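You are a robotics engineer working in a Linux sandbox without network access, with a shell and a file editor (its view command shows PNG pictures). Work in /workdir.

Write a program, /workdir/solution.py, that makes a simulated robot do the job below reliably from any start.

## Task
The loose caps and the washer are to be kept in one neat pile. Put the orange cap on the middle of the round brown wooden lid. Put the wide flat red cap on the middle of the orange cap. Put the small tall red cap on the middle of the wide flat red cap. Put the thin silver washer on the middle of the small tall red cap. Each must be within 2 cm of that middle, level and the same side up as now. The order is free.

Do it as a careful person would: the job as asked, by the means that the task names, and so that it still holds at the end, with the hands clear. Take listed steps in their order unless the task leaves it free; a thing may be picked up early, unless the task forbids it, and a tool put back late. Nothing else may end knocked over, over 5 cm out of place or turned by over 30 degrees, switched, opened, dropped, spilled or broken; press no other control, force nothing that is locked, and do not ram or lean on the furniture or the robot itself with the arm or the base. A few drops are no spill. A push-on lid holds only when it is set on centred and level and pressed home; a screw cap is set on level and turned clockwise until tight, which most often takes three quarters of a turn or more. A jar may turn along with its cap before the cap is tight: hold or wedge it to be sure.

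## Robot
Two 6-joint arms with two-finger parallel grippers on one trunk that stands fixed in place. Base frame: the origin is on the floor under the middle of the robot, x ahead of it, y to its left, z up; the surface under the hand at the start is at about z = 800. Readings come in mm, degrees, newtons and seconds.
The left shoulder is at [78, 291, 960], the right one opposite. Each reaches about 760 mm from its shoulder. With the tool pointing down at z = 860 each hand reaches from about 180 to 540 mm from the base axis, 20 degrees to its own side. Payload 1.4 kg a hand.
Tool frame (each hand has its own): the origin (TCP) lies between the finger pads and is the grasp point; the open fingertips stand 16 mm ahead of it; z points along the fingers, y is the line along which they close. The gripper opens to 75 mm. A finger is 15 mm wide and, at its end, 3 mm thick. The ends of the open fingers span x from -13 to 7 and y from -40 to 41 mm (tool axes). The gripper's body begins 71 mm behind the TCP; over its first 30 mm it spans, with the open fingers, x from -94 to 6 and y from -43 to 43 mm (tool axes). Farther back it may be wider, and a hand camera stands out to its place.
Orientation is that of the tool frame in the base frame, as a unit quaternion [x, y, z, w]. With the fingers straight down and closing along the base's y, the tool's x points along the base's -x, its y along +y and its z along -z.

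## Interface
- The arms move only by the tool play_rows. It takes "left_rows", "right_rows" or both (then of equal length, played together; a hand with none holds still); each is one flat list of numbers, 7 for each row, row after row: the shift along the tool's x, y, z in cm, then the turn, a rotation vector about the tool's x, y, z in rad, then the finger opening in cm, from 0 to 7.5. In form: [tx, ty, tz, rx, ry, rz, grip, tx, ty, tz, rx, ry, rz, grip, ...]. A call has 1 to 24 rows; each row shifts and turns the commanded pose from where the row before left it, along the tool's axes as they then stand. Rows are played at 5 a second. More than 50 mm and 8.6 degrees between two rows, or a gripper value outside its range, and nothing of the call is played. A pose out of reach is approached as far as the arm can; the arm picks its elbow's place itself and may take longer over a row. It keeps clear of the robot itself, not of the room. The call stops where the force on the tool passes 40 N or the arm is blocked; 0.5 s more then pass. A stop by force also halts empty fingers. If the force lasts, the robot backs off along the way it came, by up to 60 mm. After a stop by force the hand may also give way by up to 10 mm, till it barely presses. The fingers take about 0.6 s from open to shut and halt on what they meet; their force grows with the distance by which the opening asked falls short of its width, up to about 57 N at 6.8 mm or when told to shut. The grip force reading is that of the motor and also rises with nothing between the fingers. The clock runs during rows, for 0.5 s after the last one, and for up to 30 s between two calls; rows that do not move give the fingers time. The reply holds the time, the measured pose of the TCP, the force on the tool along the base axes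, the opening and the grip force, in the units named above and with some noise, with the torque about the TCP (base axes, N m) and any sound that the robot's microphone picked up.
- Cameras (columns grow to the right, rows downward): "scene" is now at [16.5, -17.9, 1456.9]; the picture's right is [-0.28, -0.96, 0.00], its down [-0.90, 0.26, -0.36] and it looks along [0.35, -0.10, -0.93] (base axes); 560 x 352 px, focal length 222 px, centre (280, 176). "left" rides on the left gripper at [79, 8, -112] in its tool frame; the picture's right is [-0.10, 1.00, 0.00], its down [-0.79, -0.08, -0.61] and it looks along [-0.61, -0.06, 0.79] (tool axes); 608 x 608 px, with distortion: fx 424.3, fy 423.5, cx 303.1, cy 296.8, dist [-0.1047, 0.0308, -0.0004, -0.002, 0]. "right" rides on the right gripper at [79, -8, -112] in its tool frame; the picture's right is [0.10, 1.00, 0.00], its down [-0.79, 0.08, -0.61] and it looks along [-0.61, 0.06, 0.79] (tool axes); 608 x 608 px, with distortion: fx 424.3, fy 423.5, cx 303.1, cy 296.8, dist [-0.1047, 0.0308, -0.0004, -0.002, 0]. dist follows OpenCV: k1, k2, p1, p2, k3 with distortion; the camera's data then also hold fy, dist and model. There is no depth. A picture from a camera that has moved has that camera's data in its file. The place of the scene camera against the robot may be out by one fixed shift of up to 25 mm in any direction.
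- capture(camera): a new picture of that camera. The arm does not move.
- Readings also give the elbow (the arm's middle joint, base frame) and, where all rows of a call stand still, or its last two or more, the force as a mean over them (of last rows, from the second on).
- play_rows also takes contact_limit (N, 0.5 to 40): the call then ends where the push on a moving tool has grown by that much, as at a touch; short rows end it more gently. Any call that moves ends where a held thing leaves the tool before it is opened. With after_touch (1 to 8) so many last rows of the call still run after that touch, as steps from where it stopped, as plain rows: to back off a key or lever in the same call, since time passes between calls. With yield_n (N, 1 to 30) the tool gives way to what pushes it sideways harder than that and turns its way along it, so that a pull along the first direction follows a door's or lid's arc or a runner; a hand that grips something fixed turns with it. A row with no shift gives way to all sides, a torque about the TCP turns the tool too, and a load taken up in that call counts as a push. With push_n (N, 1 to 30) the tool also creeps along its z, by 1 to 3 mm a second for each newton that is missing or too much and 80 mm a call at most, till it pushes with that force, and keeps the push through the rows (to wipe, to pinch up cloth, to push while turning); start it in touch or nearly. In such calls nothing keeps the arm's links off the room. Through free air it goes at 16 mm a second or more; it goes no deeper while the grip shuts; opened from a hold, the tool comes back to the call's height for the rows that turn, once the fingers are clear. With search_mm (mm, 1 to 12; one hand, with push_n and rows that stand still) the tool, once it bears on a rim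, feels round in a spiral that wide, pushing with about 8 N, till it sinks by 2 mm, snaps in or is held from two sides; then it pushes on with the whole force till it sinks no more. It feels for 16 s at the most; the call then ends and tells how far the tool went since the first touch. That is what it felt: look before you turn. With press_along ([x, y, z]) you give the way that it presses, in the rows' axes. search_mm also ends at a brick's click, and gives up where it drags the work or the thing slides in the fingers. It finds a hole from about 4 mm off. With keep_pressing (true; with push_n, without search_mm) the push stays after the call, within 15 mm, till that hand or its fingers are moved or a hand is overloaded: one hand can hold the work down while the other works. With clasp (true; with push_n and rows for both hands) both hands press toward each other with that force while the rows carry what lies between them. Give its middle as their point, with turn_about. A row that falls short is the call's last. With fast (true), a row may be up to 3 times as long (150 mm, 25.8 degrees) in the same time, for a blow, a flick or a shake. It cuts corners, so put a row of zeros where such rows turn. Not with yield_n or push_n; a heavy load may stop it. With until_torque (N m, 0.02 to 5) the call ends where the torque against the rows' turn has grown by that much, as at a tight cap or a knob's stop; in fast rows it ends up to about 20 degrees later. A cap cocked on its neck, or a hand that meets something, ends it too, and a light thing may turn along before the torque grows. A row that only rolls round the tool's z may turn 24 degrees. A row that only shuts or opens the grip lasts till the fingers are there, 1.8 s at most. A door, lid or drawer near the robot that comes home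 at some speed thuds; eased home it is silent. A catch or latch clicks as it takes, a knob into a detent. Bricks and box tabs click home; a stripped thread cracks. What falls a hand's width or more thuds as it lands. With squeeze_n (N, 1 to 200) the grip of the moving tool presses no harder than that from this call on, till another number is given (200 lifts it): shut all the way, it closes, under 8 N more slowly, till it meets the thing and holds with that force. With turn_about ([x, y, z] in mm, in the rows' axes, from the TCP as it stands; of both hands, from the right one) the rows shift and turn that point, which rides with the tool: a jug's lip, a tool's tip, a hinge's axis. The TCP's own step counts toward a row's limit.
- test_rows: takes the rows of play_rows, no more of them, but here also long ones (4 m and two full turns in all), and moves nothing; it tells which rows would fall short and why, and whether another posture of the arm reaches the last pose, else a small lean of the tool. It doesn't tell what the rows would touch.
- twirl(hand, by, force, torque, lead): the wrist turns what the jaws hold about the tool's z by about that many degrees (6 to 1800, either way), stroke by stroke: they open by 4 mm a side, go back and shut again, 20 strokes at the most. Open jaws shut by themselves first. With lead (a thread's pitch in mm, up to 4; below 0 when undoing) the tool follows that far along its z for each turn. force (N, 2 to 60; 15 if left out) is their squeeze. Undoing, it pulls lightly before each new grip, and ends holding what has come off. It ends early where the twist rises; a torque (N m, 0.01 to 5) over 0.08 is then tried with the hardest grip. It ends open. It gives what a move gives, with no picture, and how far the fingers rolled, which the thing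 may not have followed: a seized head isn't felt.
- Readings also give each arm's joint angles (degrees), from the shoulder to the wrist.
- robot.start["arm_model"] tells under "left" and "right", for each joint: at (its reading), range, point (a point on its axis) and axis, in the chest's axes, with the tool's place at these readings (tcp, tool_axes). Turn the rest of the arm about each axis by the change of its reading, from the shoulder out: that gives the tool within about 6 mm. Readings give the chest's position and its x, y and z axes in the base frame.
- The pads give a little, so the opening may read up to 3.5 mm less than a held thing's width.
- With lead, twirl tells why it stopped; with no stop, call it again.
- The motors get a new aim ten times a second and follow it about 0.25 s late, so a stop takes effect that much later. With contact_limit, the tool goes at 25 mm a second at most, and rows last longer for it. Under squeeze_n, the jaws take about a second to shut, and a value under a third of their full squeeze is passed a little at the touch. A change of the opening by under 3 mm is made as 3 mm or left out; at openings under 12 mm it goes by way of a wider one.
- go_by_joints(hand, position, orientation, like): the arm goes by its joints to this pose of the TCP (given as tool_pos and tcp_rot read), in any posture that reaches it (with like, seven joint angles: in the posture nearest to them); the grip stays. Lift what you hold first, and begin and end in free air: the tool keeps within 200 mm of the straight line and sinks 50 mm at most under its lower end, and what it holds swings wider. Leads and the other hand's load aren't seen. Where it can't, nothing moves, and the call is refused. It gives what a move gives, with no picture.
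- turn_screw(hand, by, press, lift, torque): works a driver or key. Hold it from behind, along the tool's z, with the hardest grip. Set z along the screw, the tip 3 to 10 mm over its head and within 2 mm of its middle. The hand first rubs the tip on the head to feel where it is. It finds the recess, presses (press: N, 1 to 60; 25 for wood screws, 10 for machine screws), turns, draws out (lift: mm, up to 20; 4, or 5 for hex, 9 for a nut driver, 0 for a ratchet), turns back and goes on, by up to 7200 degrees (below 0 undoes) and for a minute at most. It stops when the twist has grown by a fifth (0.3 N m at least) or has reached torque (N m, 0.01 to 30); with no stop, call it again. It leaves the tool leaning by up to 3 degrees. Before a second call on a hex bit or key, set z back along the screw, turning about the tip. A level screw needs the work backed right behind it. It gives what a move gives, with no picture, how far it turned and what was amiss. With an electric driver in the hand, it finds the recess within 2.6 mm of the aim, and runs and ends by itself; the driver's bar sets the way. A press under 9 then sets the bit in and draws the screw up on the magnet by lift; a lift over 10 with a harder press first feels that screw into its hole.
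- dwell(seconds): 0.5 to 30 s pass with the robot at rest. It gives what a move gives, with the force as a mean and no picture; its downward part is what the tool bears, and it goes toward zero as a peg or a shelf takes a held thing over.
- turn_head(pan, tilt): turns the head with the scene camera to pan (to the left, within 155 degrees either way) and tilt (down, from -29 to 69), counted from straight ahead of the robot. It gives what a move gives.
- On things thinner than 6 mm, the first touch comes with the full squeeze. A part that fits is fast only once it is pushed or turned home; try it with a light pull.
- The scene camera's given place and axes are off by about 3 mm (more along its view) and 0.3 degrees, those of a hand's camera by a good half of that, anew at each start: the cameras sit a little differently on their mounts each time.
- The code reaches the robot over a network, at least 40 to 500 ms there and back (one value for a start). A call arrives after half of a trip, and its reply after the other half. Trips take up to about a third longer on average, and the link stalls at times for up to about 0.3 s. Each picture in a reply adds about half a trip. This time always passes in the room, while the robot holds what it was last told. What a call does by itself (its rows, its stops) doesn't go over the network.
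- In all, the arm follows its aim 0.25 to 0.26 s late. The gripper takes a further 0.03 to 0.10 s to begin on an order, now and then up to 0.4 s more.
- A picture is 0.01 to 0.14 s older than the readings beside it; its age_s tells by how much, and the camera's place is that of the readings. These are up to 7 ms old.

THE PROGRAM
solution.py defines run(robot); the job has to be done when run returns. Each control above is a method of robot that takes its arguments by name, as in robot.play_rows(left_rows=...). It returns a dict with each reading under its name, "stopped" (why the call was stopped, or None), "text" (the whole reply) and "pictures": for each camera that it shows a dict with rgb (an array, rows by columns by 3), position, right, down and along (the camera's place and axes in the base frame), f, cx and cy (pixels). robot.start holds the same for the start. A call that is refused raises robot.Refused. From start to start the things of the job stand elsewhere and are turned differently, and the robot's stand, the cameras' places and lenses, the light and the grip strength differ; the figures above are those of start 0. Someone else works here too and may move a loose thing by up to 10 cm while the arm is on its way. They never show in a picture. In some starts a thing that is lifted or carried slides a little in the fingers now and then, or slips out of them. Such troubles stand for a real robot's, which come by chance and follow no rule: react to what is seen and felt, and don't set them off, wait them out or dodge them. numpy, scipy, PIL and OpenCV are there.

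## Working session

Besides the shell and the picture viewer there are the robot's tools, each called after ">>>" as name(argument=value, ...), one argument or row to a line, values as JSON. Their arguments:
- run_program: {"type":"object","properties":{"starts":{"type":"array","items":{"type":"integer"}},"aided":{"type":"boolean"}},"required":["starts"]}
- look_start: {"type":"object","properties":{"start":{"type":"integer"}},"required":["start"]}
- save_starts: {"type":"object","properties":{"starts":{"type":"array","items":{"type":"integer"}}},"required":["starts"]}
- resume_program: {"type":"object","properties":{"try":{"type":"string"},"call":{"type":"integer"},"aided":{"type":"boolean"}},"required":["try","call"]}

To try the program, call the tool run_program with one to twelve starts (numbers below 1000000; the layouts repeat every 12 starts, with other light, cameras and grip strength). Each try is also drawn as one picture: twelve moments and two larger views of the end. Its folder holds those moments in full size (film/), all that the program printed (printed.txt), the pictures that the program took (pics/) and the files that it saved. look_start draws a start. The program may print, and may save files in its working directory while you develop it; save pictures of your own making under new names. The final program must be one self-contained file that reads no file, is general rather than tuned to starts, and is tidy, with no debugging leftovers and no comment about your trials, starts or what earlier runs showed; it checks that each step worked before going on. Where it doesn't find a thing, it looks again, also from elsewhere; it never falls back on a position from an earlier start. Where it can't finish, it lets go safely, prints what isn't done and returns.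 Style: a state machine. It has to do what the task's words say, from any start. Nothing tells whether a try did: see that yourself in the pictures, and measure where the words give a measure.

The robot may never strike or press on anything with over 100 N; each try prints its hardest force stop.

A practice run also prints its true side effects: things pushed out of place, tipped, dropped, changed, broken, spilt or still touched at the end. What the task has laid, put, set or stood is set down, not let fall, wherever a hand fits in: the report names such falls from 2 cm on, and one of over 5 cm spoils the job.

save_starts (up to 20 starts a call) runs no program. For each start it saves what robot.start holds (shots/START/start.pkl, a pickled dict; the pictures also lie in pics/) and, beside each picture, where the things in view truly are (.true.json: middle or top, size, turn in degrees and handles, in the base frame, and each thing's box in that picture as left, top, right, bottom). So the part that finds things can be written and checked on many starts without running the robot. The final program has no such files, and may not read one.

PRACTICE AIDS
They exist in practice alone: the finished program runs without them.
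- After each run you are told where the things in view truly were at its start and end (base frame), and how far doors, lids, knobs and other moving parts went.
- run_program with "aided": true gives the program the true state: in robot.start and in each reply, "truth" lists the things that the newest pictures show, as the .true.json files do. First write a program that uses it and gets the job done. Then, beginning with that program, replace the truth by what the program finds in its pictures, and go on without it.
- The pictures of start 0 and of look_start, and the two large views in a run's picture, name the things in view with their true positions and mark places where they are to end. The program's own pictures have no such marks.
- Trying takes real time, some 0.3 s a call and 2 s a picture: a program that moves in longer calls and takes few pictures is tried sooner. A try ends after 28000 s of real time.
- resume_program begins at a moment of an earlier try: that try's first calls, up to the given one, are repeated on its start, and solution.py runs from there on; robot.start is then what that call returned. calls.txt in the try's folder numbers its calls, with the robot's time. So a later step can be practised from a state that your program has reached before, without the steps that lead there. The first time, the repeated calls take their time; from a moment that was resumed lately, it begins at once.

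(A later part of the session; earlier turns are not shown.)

```bash
cd /workdir; cat dev/c_arm.py
```

```text
# -------------------------------------------------------------------- the arms

ELBOW = 2   # its place among the joints


class Mishap(Exception):
    """A step went otherwise than planned."""


def attitude(yaw, lean):
    """Fingers down, facing yaw and leaning that way by lean (degrees)."""
    return Rotation.from_euler("ZY", [yaw, 180 - lean], degrees=True).as_matrix()


def heading(rot):
    """The horizontal direction in which the hand and its camera face."""
    return unit(np.cross(rot[:, 1], UP))


def level_axes(rot):
    """Columns: ahead of the hand, across it (the fingers close this way) and up."""
    return np.array([heading(rot), np.cross(UP, heading(rot)), UP]).T


class Chain:
    """An arm's kinematics, for many poses at once."""

    SEED = np.radians([0, 35, 105, 45, 90, 0])

    def __init__(self, start, side):
        model = start["arm_model"][side]
        chest, axes = np.array(start["chest position"]), np.array(start["chest axes"])
        self.used = np.any(model["axis"], axis=1)
        self.rest = np.radians(model["at"])[self.used]
        self.low, self.high = np.radians(model["range"])[self.used].T
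        self.points = chest + np.array(model["point"])[self.used] @ axes
        self.axes = unit(np.array(model["axis"])[self.used] @ axes)
        self.tcp = chest + np.array(model["tcp"]) @ axes
        self.rot = Rotation.from_matrix((np.array(model["tool_axes"]) @ axes).T).as_matrix()

    def forward(self, angles):
        """Tool positions and attitudes, and each joint's shift and turn of the tool."""
        rot, shift = np.tile(np.eye(3), (len(angles), 1, 1)), np.zeros((len(angles), 3))
        axes, points = [], []
        for axis, point, angle in zip(self.axes, self.points, (angles - self.rest).T):
            axes.append(rot @ axis)
            points.append(rot @ point + shift)
            rot = rot @ turn(np.outer(angle, axis))
            shift = points[-1] - rot @ point
        pos, axes = rot @ self.tcp + shift, np.stack(axes, axis=1)
        return pos, rot @ self.rot, np.cross(axes, pos[:, None] - np.stack(points, axis=1)), axes

    def solve(self, positions, rots):
        """Joint angles for the poses, and by how much each falls short."""
        angles = np.tile(self.SEED, (len(positions), 1))
        for _ in range(25):
            pos, rot, shifts, turns = self.forward(angles)
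            error = np.c_[positions - pos, 200 * turn_between(rot, rots)]
            jacobian = np.concatenate([shifts, 200 * turns], axis=2)
            step = np.linalg.solve(jacobian @ jacobian.transpose(0, 2, 1) + 100 * np.eye(6),
                                   jacobian @ error[..., None])[..., 0]
            step /= np.maximum(1, np.abs(step).max(axis=1, keepdims=True) / 0.4)
            angles = np.clip(angles + step, self.low, self.high)
        return angles, np.linalg.norm(error, axis=1)


class Arm:
    """One arm with its gripper and camera. Its poses are corrected for the true tilt."""

    CAMERA = np.array([79.0, 8.0, -112.0])
    FRICTION_LAG = np.radians([0.22, 0.5, 0.42, 0.3, 0.22, 0.25])
    STRETCHED = np.radians(22)      # the elbow's bend near the end of the reach
    FEELING_STEP = 3.5
    MAX_ROWS = 24

    def __init__(self, robot, side):
        self.robot, self.side, self.sign = robot, side, SIDES[side]
        self.chain = Chain(robot.start, side)
        self.offsets = np.zeros(6)                        # what each joint's reading lacks
        self.offset_spread = np.eye(6) * np.radians(2) ** 2
        self.drag = np.zeros(6)                           # -1 to 1: the way each joint was last driven
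        self.grip = FULL_OPENING
        self.read(robot.start)
        given = self.read_rot.T @ (robot.start["pictures"][side]["position"] - self.pos)
        self.mount_shift = self.CAMERA * (1, self.sign, 1) - given
        self.mount_estimates = []

    def read(self, reply):
        self.pos = np.array(reply[f"{self.side}_tool_pos"], float)
        self.read_rot = Rotation.from_quat(reply[f"{self.side}_tcp_rot"]).as_matrix()
        self.width = reply[f"{self.side}_grip_width"]
        angles = np.radians(reply[f"{self.side}_joint angles"])[self.chain.used]
        self.joint_axes = self.chain.forward(angles[None])[3][0]

    def tilt_at(self, joint_axes):
        return turn(self.offsets @ joint_axes * (1, 1, 0))

    @property
    def rot(self):
        return self.tilt_at(self.joint_axes) @ self.read_rot

    def solve(self, positions, rots):
        """Joint angles, shortfalls and attitudes to command for true attitudes."""
        angles, _ = self.chain.solve(positions, rots)
        rots = self.tilt_at(self.chain.forward(angles)[3]).transpose(0, 2, 1) @ rots
        return *self.chain.solve(positions, rots), rots

    def yaw_towards(self, point):
        x, y, _ = point - self.chain.points[0]
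        return np.degrees(np.arctan2(y, x))

    def look(self):
        picture = self.robot.capture(camera=self.side)["pictures"][self.side]
        view = HandView(picture, self.pos, self.read_rot, self.tilt_at(self.joint_axes),
                        self.mount_shift, self.width).balance()
        if self.grip > 0 and len(self.mount_estimates) < 7:
            self.mount_estimates.append(self.mount_shift + view.mount_error())
            self.mount_shift = np.median(self.mount_estimates, axis=0)
        return view

    def learn_tilt(self, earlier, view, middle):
        """Updates the joint offsets from the present view and an earlier one."""
        measured = measure_tilt(earlier, view, middle)
        if measured is None:
            return False
        error, spread = measured
        effect = self.joint_axes[:, :2].T
        prior = self.offset_spread + np.eye(6) * np.radians(0.5) ** 2
        gain = prior @ effect.T @ np.linalg.inv(effect @ prior @ effect.T + spread)
        before = self.rot
        self.offsets = self.offsets + gain @ error
        self.offset_spread = prior - gain @ effect @ prior
        for each in (earlier, view):
            each.retilt(self.rot @ before.T)
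        return True

    def play(self, steps, **options):
        """Plays rows of (shift in cm, turn), both along the tool's axes."""
        rows = [float(value) for step in steps for value in (*step, self.grip / 10)]
        reply = self.robot.play_rows(**{f"{self.side}_rows": rows}, **options)
        self.read(reply)
        if reply["stopped"]:
            self.drag = np.zeros(6)
            raise Mishap(reply["stopped"].split(";")[0])

    def follow(self, path, speed=170.0):
        """Moves through (position, attitude) poses, leading each joint by its friction lag."""
        positions = np.array([self.pos] + [pos for pos, _ in path])
        rots = np.array([self.rot] + [rot for _, rot in path])
        turns = turn_between(rots[:-1], rots[1:])
        rows = np.maximum(np.linalg.norm(np.diff(positions, axis=0), axis=1) / (speed / 5),
                          np.degrees(np.linalg.norm(turns, axis=1)) / 5.5) + 1e-6
        marks = np.r_[0, np.cumsum(rows)]
        share = (1 - np.cos(np.linspace(0, np.pi, int(1.6 * marks[-1]) + 2))) / 2
        index = np.interp(share * marks[-1], marks, np.arange(len(marks)))
        leg = np.minimum(index.astype(int), len(path) - 1)
        part = (index - leg)[:, None]
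        positions = positions[leg] + part * (positions[leg + 1] - positions[leg])
        angles, shortfall, rots = self.solve(positions, turn(part * turns[leg]) @ rots[leg])
        if (shortfall.max() > shortfall[0] + 8
                or angles[:, ELBOW].min() < min(self.STRETCHED, angles[0, ELBOW] - 0.1)):
            raise Mishap("the way there is out of reach")

        drags = [self.drag]
        for change in np.diff(angles, axis=0):
            drags.append(np.clip(drags[-1] + change / np.radians(0.12), -1, 1))
        self.drag = drags[-1]
        lead = (np.array(drags) * self.FRICTION_LAG)[:, None]
        _, _, joint_shifts, joint_turns = self.chain.forward(angles)
        positions = positions + (lead @ joint_shifts)[:, 0]
        rots = turn((lead @ joint_turns)[:, 0]) @ rots
        steps = [np.r_[(positions[i + 1] - positions[i]) @ rots[i] / 10,
                       turn_between(rots[i], rots[i + 1]) @ rots[i]] for i in range(len(rots) - 1)]
        for first in range(0, len(steps), self.MAX_ROWS):
            last = min(first + self.MAX_ROWS, len(steps))
            self.play(steps[first:last])
            if np.linalg.norm(self.pos - positions[last]) > 25:
                raise Mishap("the arm did not get where it was sent")

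    def is_over(self, point):
        """Whether the hand is near enough over a point to go straight down to it."""
        ahead, across, _ = np.abs((point - self.pos) @ level_axes(self.rot))
        return ahead < 4 and across < 2

    def rise(self, by, speed=80.0):
        self.follow([(self.pos + by * UP, self.rot)], speed)

    def ease(self, by):
        """Takes back a push that goes so many millimetres beyond a touch."""
        self.play([np.r_[by * UP @ self.read_rot / 10, np.zeros(3)]])

    def feel_down(self, lowest, press):
        """Lowers the hand in short steps till it stalls; tells whether it did above lowest.

        The joints' friction drowns the force reading, so the travel tells of the
        touch: the hand has to fall behind its aim by press millimetres.
        """
        aim = self.pos[2]
        while self.pos[2] > lowest and aim > lowest - 15:
            before = self.pos[2]
            self.rise(-self.FEELING_STEP)
            aim = min(aim, before) - self.FEELING_STEP
            if before - self.pos[2] < self.FEELING_STEP / 2 and self.pos[2] - aim > press:
                self.ease(self.pos[2] - aim)
                return True
        return False

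    def lower(self, pos, rot):
        """Goes down to a pose that has to be free."""
        self.follow([(pos, rot)], speed=50)
        if self.feel_down(pos[2] + 3, press=3.5):
            raise Mishap("the fingers met something on the way down")

    def open(self, width):
        self.grip = min(width, FULL_OPENING)
        self.play([np.zeros(6)] * 4)

    def shut(self, squeeze):
        self.grip = 0
        self.play([np.zeros(6)] * 6, squeeze_n=squeeze)

    def holds(self, thing):
        return self.grip == 0 and -8 < self.width - 2 * thing.radius < 4


# -------------------------------------------------------------------- planning

LEANS = np.arange(0, 41, 5)
YAW_OFFSETS = np.arange(-90, 91, 15)


def hand_balls(opening):
    """Balls (x, y, z, radius) in the tool frame that enclose hand and camera."""
    half = opening / 2
    balls = [(86, 8, -121, 34), (40, 8, -120, 22), (-44, 25, -105, 50), (-8, half + 14, -55, 22),
             (-42, half + 12, -58, 20), (-12, half + 5, -24, 18), (-2, half + 2, 6, 10)]
    return np.array([(x, side * y, z, r) for x, y, z, r in balls for side in (-1, 1)], float)


def hand_gaps(positions, rots, opening, thing, foot):
    """Per pose and ball: how far the hand is beside and above a thing."""
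    balls = hand_balls(opening)
    centres = positions[:, None] + balls[:, :3] @ rots.transpose(0, 2, 1) - foot
    return (np.linalg.norm(centres[..., :2], axis=2) - thing.radius,
            centres[..., 2] - thing.height, balls[:, 3])


def grip_point(foot, rot, tip_height):
    """Where the TCP is when the fingertips stand so high over a thing's foot."""
    lean = np.degrees(np.arccos(min(-rot[2, 2], 1)))
    return foot + tip_height * UP - rot @ (min(0.2 * lean, 5), 0, 16)


def pick_points(thing, foot, rot, sign):
    """The TCP for the far look, the near look, just over the thing, and around it."""
    over = grip_point(foot, rot, thing.height + 10)
    return [over + rot @ (0, 45 * sign, -95), over + rot @ (0, 0, -35), over,
            grip_point(foot, rot, thing.tip_height)]


def place_points(thing, foot, rot, landmark):
    """The TCP for looking at a landmark, and with the thing over its goal, on it and let go."""
    look = grip_point(landmark, rot, thing.tip_height) - 50 * rot[:, 2] + 10 * heading(rot)
    heights = (thing.tip_height + thing.hover, thing.tip_height, thing.height + 20)
    return [look] + [grip_point(foot, rot, height) for height in heights]


def rate_attitudes(arm, points, opening, foot, obstacles):
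    """Costs (inf if not possible) and attitudes, by lean and yaw, for working at foot.

    points gives the places through which the TCP has to go in an attitude.
    """
    yaws = arm.yaw_towards(foot) + YAW_OFFSETS
    rots = np.array([[attitude(yaw, lean) for yaw in yaws] for lean in LEANS])
    stations = np.array([points(rot) for rot in rots.reshape(-1, 3, 3)])
    positions = stations.reshape(-1, 3)
    each_rot = np.repeat(rots.reshape(-1, 3, 3), stations.shape[1], axis=0)
    angles, shortfall, _ = arm.solve(positions, each_rot)

    spare = np.degrees(np.minimum(angles - arm.chain.low, arm.chain.high - angles))
    spare[:, ELBOW] = (spare[:, ELBOW] - 30) / 1.7      # a nearly straight elbow has little reach left
    spare = spare.min(axis=1)
    room = np.full(len(positions), 60.0)
    for other, other_foot in obstacles:
        beside, above, radii = hand_gaps(positions, each_rot, opening, other, other_foot)
        room = np.minimum(room, (np.hypot(beside.clip(0), above.clip(0)) - radii).min(axis=1))
    cost = 2.5 * np.maximum(0, 14 - spare) + 0.012 * (60 - room) ** 2
    cost[(shortfall > 2) | (spare < 2) | (room < 2)] = np.inf
    return cost.reshape(len(LEANS), len(yaws), -1).max(axis=2) + 0.1 * np.abs(YAW_OFFSETS), rots
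```

```bash
cd /workdir; cat dev/d_job.py
```

```text
# ----------------------------------------------------------- the state machine

class State(Enum):
    SURVEY = auto()     # find the things with the head camera
    SEARCH = auto()     # look for a missing thing with the hand cameras
    CHOOSE = auto()     # decide which thing goes where next
    APPROACH = auto()   # bring a hand near the thing and measure the hand's tilt
    GRASP = auto()      # line the fingers up, grip and lift
    CARRY = auto()      # take the thing to where it is to go
    SET_DOWN = auto()   # line it up, lower it till it touches, let go
    INSPECT = auto()    # measure a stack as it now stands
    RECOVER = auto()    # get clear after a mishap
    FINISH = auto()     # clear the hands and report


class Job:
    MAX_STATES = 200
    MAX_GRASPS = 10     # for each thing
    MAX_SEARCHES = 3    # for each thing
    CENTRED = 11.0      # a cap is set down again if it is farther from the middle
    ACCEPTED = 16.0     # the same for the washer, and for a cap that bears another
    HOP = 125.0         # over a shorter way the washer goes just up and across

    def __init__(self, robot):
        self.robot = robot
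        self.troubles = (Mishap, robot.Refused)
        self.arms = [Arm(robot, side) for side in SIDES]
        self.places = {}                       # thing -> foot, as last seen; not while it is held
        self.laid = set()                      # things that lie on their base
        self.checked = set()                   # those of them that were seen there
        self.abandoned = set()
        self.fallen = set()                    # things that slipped out of the fingers
        self.clutter = np.empty((0, 3))        # points of the bench that are taken by something else
        self.false_leads = defaultdict(list)   # thing -> places where a hand camera found none
        self.grasps, self.searches = Counter(), Counter()

        self.thing = ORANGE                    # the thing being worked on
        self.mark, self.offset = LID, None     # its goal: a thing (or None) and the way from there
        self.origin = None                     # where it was picked up
        self.load = None                       # its foot in the tool frame while it is held
        self.lean, self.rot = None, None       # the hand's attitude: an index into LEANS, and in full

    def run(self):
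        state = State.SURVEY
        for _ in range(self.MAX_STATES):
            if state is State.FINISH:
                break
            try:
                state = getattr(self, state.name.lower())()
            except self.troubles as trouble:
                print(f"{self.thing.name}: {trouble}")
                state = State.RECOVER
        self.finish()

    # ---- what is where

    def stack(self, thing):
        """The things that lie on each other together with this one, from below."""
        low = high = PILE.index(thing)
        while PILE[low] in self.laid:
            low -= 1
        while high + 1 < len(PILE) and PILE[high + 1] in self.laid:
            high += 1
        return PILE[low:high + 1]

    def riders(self, thing):
        stack = self.stack(thing)
        return stack[stack.index(thing) + 1:]

    def top_of(self, thing):
        return self.places[thing] + thing.height * UP

    def off_centre(self, thing):
        return apart(self.places[thing], self.places[BASE[thing]])

    def is_done(self, thing):
        if thing not in self.laid:
            return False
        easily_moved = thing is not WASHER and set(self.riders(thing)) <= {WASHER}
        return self.off_centre(thing) <= (self.CENTRED if easily_moved else self.ACCEPTED)

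    def put_at(self, thing, foot):
        """Notes a thing's place; the rest of its stack goes along."""
        shift = foot - self.places.get(thing, foot)
        self.places.update({part: self.places.get(part, foot) + shift for part in self.stack(thing)})

    def forget(self, thing):
        """Drops what is known of a thing and of those on it."""
        for part in (thing, *self.riders(thing)):
            self.places.pop(part, None)
            self.laid.discard(part)

    def obstacles(self, height=-np.inf):
        """The things that reach above a height and do not go along with the present one."""
        moving = (self.thing, *self.riders(self.thing))
        return [(thing, foot) for thing, foot in self.places.items()
                if thing not in moving and foot[2] + thing.height > height + 4]

    def free_spot(self, near):
        """A place on the bench with room for the present thing, as near to a point as may be."""
        spots = bench_grid(WORK_MIDDLE, SPOT_REACH, 5.0).reshape(-1, 3)
        cost = apart(spots, near) + 0.15 * apart(spots, WORK_MIDDLE)
        for other, foot in self.obstacles():
            needed = self.thing.radius + other.radius + 24 + 0.9 * (self.top_of(other)[2] - BENCH_Z)
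            cost += 4 * (needed - apart(spots, foot)).clip(0)
        cost += 3 * cKDTree(self.clutter).query_ball_point(spots, self.thing.radius + 30, return_length=True)
        return spots[cost.argmin()]

    def goal(self):
        """Where the foot of the present thing is to go."""
        return self.offset if self.mark is None else self.places[self.mark] + self.offset

    def aim_on_base(self, thing):
        self.thing, self.mark, self.offset = thing, BASE[thing], BASE[thing].height * UP

    def aim_beside(self, thing, other):
        self.thing, self.mark = thing, other
        self.offset = (self.free_spot(self.places[other]) - self.places[other]) * (1, 1, 0)

    def aim_at_bench(self, thing, near):
        self.thing, self.mark = thing, None
        self.offset = self.free_spot(near)

    def goes_on_base(self):
        return self.mark is BASE[self.thing]

    def hops(self, start):
        """Whether the present thing is the washer, with its cap on the bench right beside it."""
        return (self.thing is WASHER and self.mark is TALL and on_bench(start)
                and on_bench(self.places[TALL]) and apart(start, self.places[TALL]) < self.HOP)

    # ---- looking

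    def cover(self, view, thing):
        """The pixels in which other things may hide a thing's outline or blend with it."""
        covered = np.zeros(view.hidden.shape, bool)
        for colour in {LID: ("orange", "red"), ORANGE: ("red",)}.get(thing, ()):
            covered |= grow(view.signals[colour] > 0.5, 3)
        bodies = [surface(other, foot) for other, foot in self.places.items()
                  if other is not thing and other.colour == thing.colour]
        if thing is TALL and WASHER in self.laid and WASHER in self.places:
            covered |= view.shadow([surface(WASHER, self.places[WASHER])], pad=1)
        if self.load is not None and thing is not self.thing:
            bodies.append(surface(self.thing, view.tool_pos + view.tool_rot @ self.load))
        return covered | view.shadow(bodies)

    def sight_stack(self, view, thing, reach):
        """Measures the stack to which a thing belongs; returns the parts that were seen."""
        stack = self.stack(thing)
        for anchor in (ORANGE, LID) if stack[:2] == (LID, ORANGE) else stack[:1]:
            foot = locate(view, anchor, self.places[anchor], reach, self.cover(view, anchor))
            if foot is not None:
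                break
        else:
            return set()
        self.put_at(anchor, foot)
        seen = {anchor}
        for part in reversed(stack):
            if part is anchor:
                continue
            foot = locate(view, part, self.places[part], 24, self.cover(view, part), 1.5)
            if foot is None and part is TALL and WASHER in seen:    # little shows of red on red
                guess = np.r_[self.places[WASHER][:2], self.places[TALL][2]]
                sighting = fit(view, TALL, guess, (8, 8, 1.5), self.cover(view, TALL), span=8)
                foot = sighting.foot if sighting.good else None
            if foot is not None:
                self.places[part] = foot
                seen.add(part)
        return seen

    def sight_load(self, view):
        """Measures where the held thing now sits in the fingers."""
        sighting = fit(view, self.thing, view.tool_pos + view.tool_rot @ self.load, (4, 1.5, 4),
                       self.cover(view, self.thing), level_axes(view.tool_rot), span=8, slack=self.thing.give)
        if sighting.good:
            self.load = (sighting.foot - view.tool_pos) @ view.tool_rot

    def find(self, view, thing, near, reach):
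        """Looks for a thing on each wider thing nearby and on the bench; tells whether it was found."""
        bearers = [other for other in PILE[:PILE.index(thing)][::-1]
                   if other in self.places and apart(self.places[other], near) < reach + other.radius]
        for bottom in {self.stack(bearer)[0] for bearer in bearers}:
            self.sight_stack(view, bottom, 45)
        for bearer in (*bearers, None):
            if bearer is None:
                foot = locate(view, thing, np.r_[near[:2], BENCH_Z], reach)
            else:
                foot = locate(view, thing, self.top_of(bearer), bearer.radius, self.cover(view, thing), 2.0)
            if foot is not None:
                if bearer is not BASE.get(thing):
                    self.laid.discard(thing)
                elif thing is WASHER:
                    self.laid.add(thing)
                self.put_at(thing, foot)
                return True
        return False

    # ---- moving about

    def travel(self, pos, rot):
        """Moves the working arm straight across, over whatever stands in the way; a load is kept low."""
        arm = self.arm
        share = np.linspace(0, 1, 25)[:, None]
        positions = arm.pos + share * (pos - arm.pos)
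        rots = turn(share * turn_between(arm.rot, rot)) @ arm.rot
        if self.load is None:
            hanging, spread, clear, speed = 18, 10, 45, 170
            positions[:, 2] = positions[:, 2].clip(BENCH_Z + 70 + hanging)
        else:
            hanging, spread, clear, speed = -(arm.rot @ self.load)[2], self.thing.radius, 30, 120
            positions[:, 2] = max(BENCH_Z + 32 + hanging, positions[:, 2].min())
        lift = np.zeros(len(positions))
        for other, foot in self.places.items():
            beside, above, radii = hand_gaps(positions, rots, arm.width, other, foot)
            lift = np.maximum(lift, (clear + radii - above - (beside - radii - 45).clip(0)).max(axis=1))
            beside = apart(positions, foot) - other.radius - spread
            above = positions[:, 2] - hanging - self.top_of(other)[2]
            lift = np.maximum(lift, clear - above - (beside - 45).clip(0))
        positions[:, 2] += lift
        arm.follow([*zip(positions, rots), (pos, rot)], speed)

    def park(self, arm):
        """Takes an empty hand out of the head camera's sight and the other hand's way."""
        pos = np.array([250, 430 * arm.sign, BENCH_Z + 200])
        if np.linalg.norm(arm.pos - pos) > 30:
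            self.arm, arm.grip = arm, FULL_OPENING
            self.travel(pos, attitude(25 * arm.sign, 15))

    def use(self, arm):
        for other in self.arms:
            if other is not arm:
                self.park(other)
        self.arm = arm

    def set_down_points(self, rot):
        landmark = self.goal() if self.mark is None else self.top_of(self.mark)
        return place_points(self.thing, self.goal(), rot, landmark)

    def rate_set_down(self, arm):
        goal = self.goal()
        return rate_attitudes(arm, self.set_down_points, self.thing.opening, goal, self.obstacles(goal[2]))

    def plan(self, arms):
        """Settles on the attitude that serves best to pick the thing up and to set it down.

        Returns the arm for it, or None if none of them can do both.
        """
        thing, foot, options = self.thing, self.places[self.thing], []
        for arm in arms:
            pick, rots = rate_attitudes(arm, partial(pick_points, thing, foot, sign=arm.sign),
                                        thing.opening, foot, self.obstacles(foot[2]))
            place, _ = self.rate_set_down(arm)
            if not self.hops(foot):
                place = place.min(axis=1, keepdims=True)
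            cost = pick + place + LEANS[:, None] * (2.0 if thing is WASHER else 1.0)
            best = np.unravel_index(cost.argmin(), cost.shape)
            options.append((cost[best], arm, best[0], rots[best]))
        cost, arm, lean, rot = min(options, key=lambda option: option[0])
        if np.isinf(cost):
            return None
        self.lean, self.rot = lean, rot
        return arm

    def check_hold(self):
        if not self.arm.holds(self.thing):
            raise Mishap("it slipped out of the fingers")

    def let_go(self):
        """Opens the fingers from around the thing that they have set down, and rises clear."""
        thing, arm = self.thing, self.arm
        self.load = None
        if not thing.tip_height:
            arm.rise(1.5)
        arm.open(2 * thing.radius + 12)
        arm.rise(thing.height - thing.tip_height + 20)

    # ---- states

    def survey(self):
        for arm in self.arms:
            self.park(arm)
        self.robot.turn_head(pan=0, tilt=60)
        view = View(self.robot.capture(camera="scene")["pictures"]["scene"]).balance()
        leads = [(score, thing, foot) for thing in PILE if thing not in self.laid
                 for foot, score in candidates(view, thing, WORK_MIDDLE, WORK_REACH,
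                                               self.cover(view, LID) if thing is LID else None)
                 if score > (0.75 if thing is WASHER else 0.57)]
        found = {}
        for _, thing, foot in sorted(leads, key=lambda lead: -lead[0]):
            refuted = sum(apart(foot, place) < 30 for place in self.false_leads[thing]) > 1
            taken = any(other.colour == thing.colour and apart(foot, place) < 20 for other, place in found.items())
            if not (thing in found or refuted or taken):
                found[thing] = foot
                self.put_at(thing, foot)
        self.clutter = find_clutter(view, view.shadow([surface(*item) for item in self.places.items()], pad=6))
        self.checked.clear()
        return State.CHOOSE

    def search(self):
        thing = self.thing
        self.searches[thing] += 1
        if self.searches[thing] > self.MAX_SEARCHES:
            self.abandoned.add(thing)
            return State.CHOOSE
        last_seen = (self.false_leads[thing] or [WORK_MIDDLE])[-1]
        spots = bench_grid(WORK_MIDDLE, (140, 350), 140).reshape(-1, 3)
        for spot in spots[apart(spots, last_seen).argsort()]:
            self.use(self.arms[0] if spot[1] > 0 else self.arms[1])
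            rot = attitude(self.arm.yaw_towards(spot), 20)
            self.travel(spot - 200 * rot[:, 2], rot)
            if self.find(self.arm.look(), thing, spot, 130):
                return State.CHOOSE
        self.false_leads[thing].clear()
        return State.SURVEY

    def choose(self):
        unchecked = [thing for thing in PILE if thing in self.laid - self.checked]
        if unchecked:
            self.thing = self.stack(unchecked[0])[-1]
            return State.INSPECT
        waiting = [thing for thing in ORDER
                   if not self.is_done(thing) and not {thing, BASE[thing]} & self.abandoned]
        if not waiting:
            return State.FINISH
        thing = waiting[0]
        for self.thing in (BASE[thing], thing):
            if self.thing not in self.places:
                return State.SEARCH

        self.aim_on_base(thing)
        in_the_way = [rider for rider in self.riders(thing) if rider is not WASHER]
        if in_the_way:
            self.aim_at_bench(in_the_way[-1], self.places[thing])
        elif thing is WASHER and on_bench(self.places[WASHER]):
            self.aim_beside(TALL, WASHER)
            way = apart(self.places[TALL], self.places[WASHER])
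            if on_bench(self.places[TALL]) and way < np.linalg.norm(self.offset) + 25:
                self.aim_on_base(WASHER)
        if self.grasps[self.thing] >= self.MAX_GRASPS:
            self.abandoned.add(thing)
            return State.CHOOSE
        return State.APPROACH

    def approach(self):
        thing, expected = self.thing, self.places[self.thing]
        arm = self.plan(self.arms)
        if arm is None:
            self.aim_at_bench(thing, WORK_MIDDLE)
            arm = self.plan(self.arms)
        if arm is None:
            return self.lose_track("it is out of reach")
        self.use(arm)
        arm.grip = thing.opening
        side = arm.sign * (-1) ** len(self.false_leads[thing])
        self.travel(pick_points(thing, expected, self.rot, side)[0], self.rot)
        far_view = arm.look()
        was_laid = thing in self.laid
        if not self.find(far_view, thing, expected, 130):
            return self.lose_track("it is not where it was")
        foot = self.places[thing]
        if apart(foot, expected) > 45 or was_laid != (thing in self.laid):
            self.checked -= {thing, *self.riders(thing)}
            return State.CHOOSE

        arm.follow([(pick_points(thing, foot, self.rot, arm.sign)[1], self.rot)])
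        view = arm.look()
        arm.learn_tilt(far_view, view, np.r_[foot[:2], min(foot[2], BENCH_Z + 8)])
        foot = locate(view, thing, foot, 20, self.cover(view, thing))
        if foot is None:
            return State.APPROACH
        self.put_at(thing, foot)
        if self.hops(foot):
            self.sight_stack(view, self.mark, 45) or self.sight_stack(far_view, self.mark, 45)
        self.plan([arm])
        return State.GRASP

    def lose_track(self, why):
        print(f"{self.thing.name}: {why}")
        self.false_leads[self.thing].append(self.places[self.thing])
        self.forget(self.thing)
        return State.SURVEY

    def grasp(self):
        thing, arm, rot = self.thing, self.arm, self.rot
        self.grasps[thing] += 1
        foot = self.places[thing]
        tip_height = thing.tip_height if on_bench(foot) else 0.4 * thing.height
        for _ in range(5):
            arm.follow([(pick_points(thing, foot, rot, arm.sign)[2], rot)], speed=80)
            view = arm.look()
            foot = locate(view, thing, foot, 15, self.cover(view, thing))
            if foot is None:
                arm.rise(30)
                return State.APPROACH
            self.put_at(thing, foot)
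            if arm.is_over(grip_point(foot, rot, tip_height)):
                break

        if thing.height > 18:
            arm.lower(grip_point(foot, rot, thing.height - 10), rot)
        if tip_height > 4:
            arm.lower(grip_point(foot, rot, tip_height), rot)
        else:
            level = grip_point(foot, rot, 0)
            arm.follow([(level + 9 * UP, rot)], speed=50)
            if not arm.feel_down(level[2] - 14, press=3.5) or arm.pos[2] > level[2] + 11:
                raise Mishap("the fingers did not meet the bench where it should be")
            foot = foot + (arm.pos[2] - level[2]) * UP
            if thing.tip_height:
                arm.rise(thing.tip_height)
        if apart(arm.pos, grip_point(foot, rot, tip_height)) > 5:
            raise Mishap("the fingers did not get around it")

        arm.shut(thing.squeeze)
        if not arm.holds(thing):
            raise Mishap(f"the fingers shut to {arm.width:.0f} mm")
        self.origin, self.load = foot, (foot - arm.pos) @ arm.rot * (1, 0, 1)
        self.laid.discard(thing)
        for part in self.stack(thing):
            del self.places[part]
        arm.rise(thing.hover + 3)
        self.check_hold()
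        self.sight_load(arm.look())
        return State.CARRY

    def carry(self):
        arm, goal = self.arm, self.goal()
        if self.hops(self.origin):
            self.places[TALL][2] = self.origin[2]
            arm.rise((self.goal() - arm.pos - arm.rot @ self.load)[2] + self.thing.hover)
            return State.SET_DOWN
        costs, rots = self.rate_set_down(arm)
        if np.isinf(costs[self.lean].min()):
            raise Mishap("its goal is out of reach")
        self.rot = rots[self.lean, costs[self.lean].argmin()]
        lookout = self.set_down_points(self.rot)[0]
        for shift in ((0, 0, 0), (20, 35 * arm.sign, 10), (20, -35 * arm.sign, 10)):
            self.travel(lookout + level_axes(self.rot) @ shift, self.rot)
            self.check_hold()
            view = arm.look()
            self.sight_load(view)
            if self.mark is None or self.mark in self.sight_stack(view, self.mark, 130):
                break
        else:
            raise Mishap(f"the {self.mark.name} is not in sight")
        if apart(self.goal(), goal) < 45:
            return State.SET_DOWN
        if not self.goes_on_base():
            self.aim_beside(self.thing, self.mark)
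        return State.CARRY

    def set_down(self):
        thing, arm, rot = self.thing, self.arm, self.rot
        for _ in range(5):
            arm.follow([(self.goal() + thing.hover * UP - rot @ self.load, rot)], speed=80)
            self.check_hold()
            view = arm.look()
            self.sight_load(view)
            if self.goes_on_base() and not self.sight_stack(view, self.mark, 30):
                raise Mishap(f"the {self.mark.name} is not in sight")
            down = self.goal() - arm.rot @ self.load
            if arm.is_over(down):
                break
        arm.follow([(down + 4 * UP, rot)], speed=50)
        touched = arm.feel_down(down[2] - 12, press=2.0)
        self.check_hold()
        if not touched or arm.pos[2] > down[2] + 9 or apart(arm.pos, down) > 5:
            raise Mishap("it did not come to rest where it should")

        self.places[thing] = np.r_[(arm.pos + arm.rot @ self.load)[:2], self.goal()[2]]
        for rider in self.riders(thing):
            self.places[rider] = self.top_of(BASE[rider])
        if self.goes_on_base():
            self.laid.add(thing)
        self.checked -= set(self.stack(thing))
        self.let_go()
        return State.SURVEY if self.mark is None else State.CHOOSE

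    def inspect(self):
        top, stack = self.thing, self.stack(self.thing)
        self.use(self.nearer_arm(self.places[top]))
        arm, seen = self.arm, set()
        arm.grip = FULL_OPENING
        for aside in (0, 20, -20):
            rot = attitude(arm.yaw_towards(self.places[top]) + aside, 20)
            self.travel(self.top_of(top) + 55 * UP - 50 * heading(rot), rot)
            seen |= self.sight_stack(arm.look(), top, 60)
            if seen == set(stack):
                break
        if top in seen:
            self.checked |= set(stack)
            return State.CHOOSE
        missing = stack[1 + max((stack.index(part) for part in seen), default=-1)]
        print(f"{missing.name}: it is not where it was put")
        self.forget(missing)
        return State.SURVEY

    def nearer_arm(self, point):
        """The arm that is at a point already, or else the one on its side."""
        if apart(self.arm.pos, point) < 100:
            return self.arm
        return self.arms[0] if point[1] > 0 else self.arms[1]

    def recover(self):
        thing, arm = self.thing, self.arm
        if self.load is not None and arm.holds(thing):
            arm.rise(thing.hover)
            self.aim_at_bench(thing, self.origin)
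            return State.CARRY
        if self.load is not None:
            self.fallen |= {thing, *self.riders(thing)}
            self.forget(thing)
            self.places[thing] = np.r_[(arm.pos + arm.rot @ self.load)[:2], BENCH_Z]
            self.load = None
        arm.open(thing.opening)
        arm.rise(40)
        return State.SURVEY

    def finish(self):
        if self.load is not None:
            self.forget(self.thing)
            with suppress(*self.troubles):
                self.travel(self.free_spot(self.origin) + 20 * UP - self.rot @ self.load, self.rot)
            with suppress(*self.troubles):
                self.arm.feel_down(BENCH_Z, press=2.0)
            with suppress(*self.troubles):
                self.let_go()
        for arm in self.arms:
            with suppress(*self.troubles):
                self.park(arm)
        for thing, base in BASE.items():
            if self.is_done(thing) and thing in self.checked:
                print(f"The {thing.name} lies {self.off_centre(thing):.0f} mm from the middle of the {base.name}.")
            else:
                print(f"Not done: the {thing.name} is not on the middle of the {base.name}.")
            if thing in self.fallen:
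                print(f"The {thing.name} fell on the way, and may have turned over.")


def run(robot):
    Job(robot).run()
```

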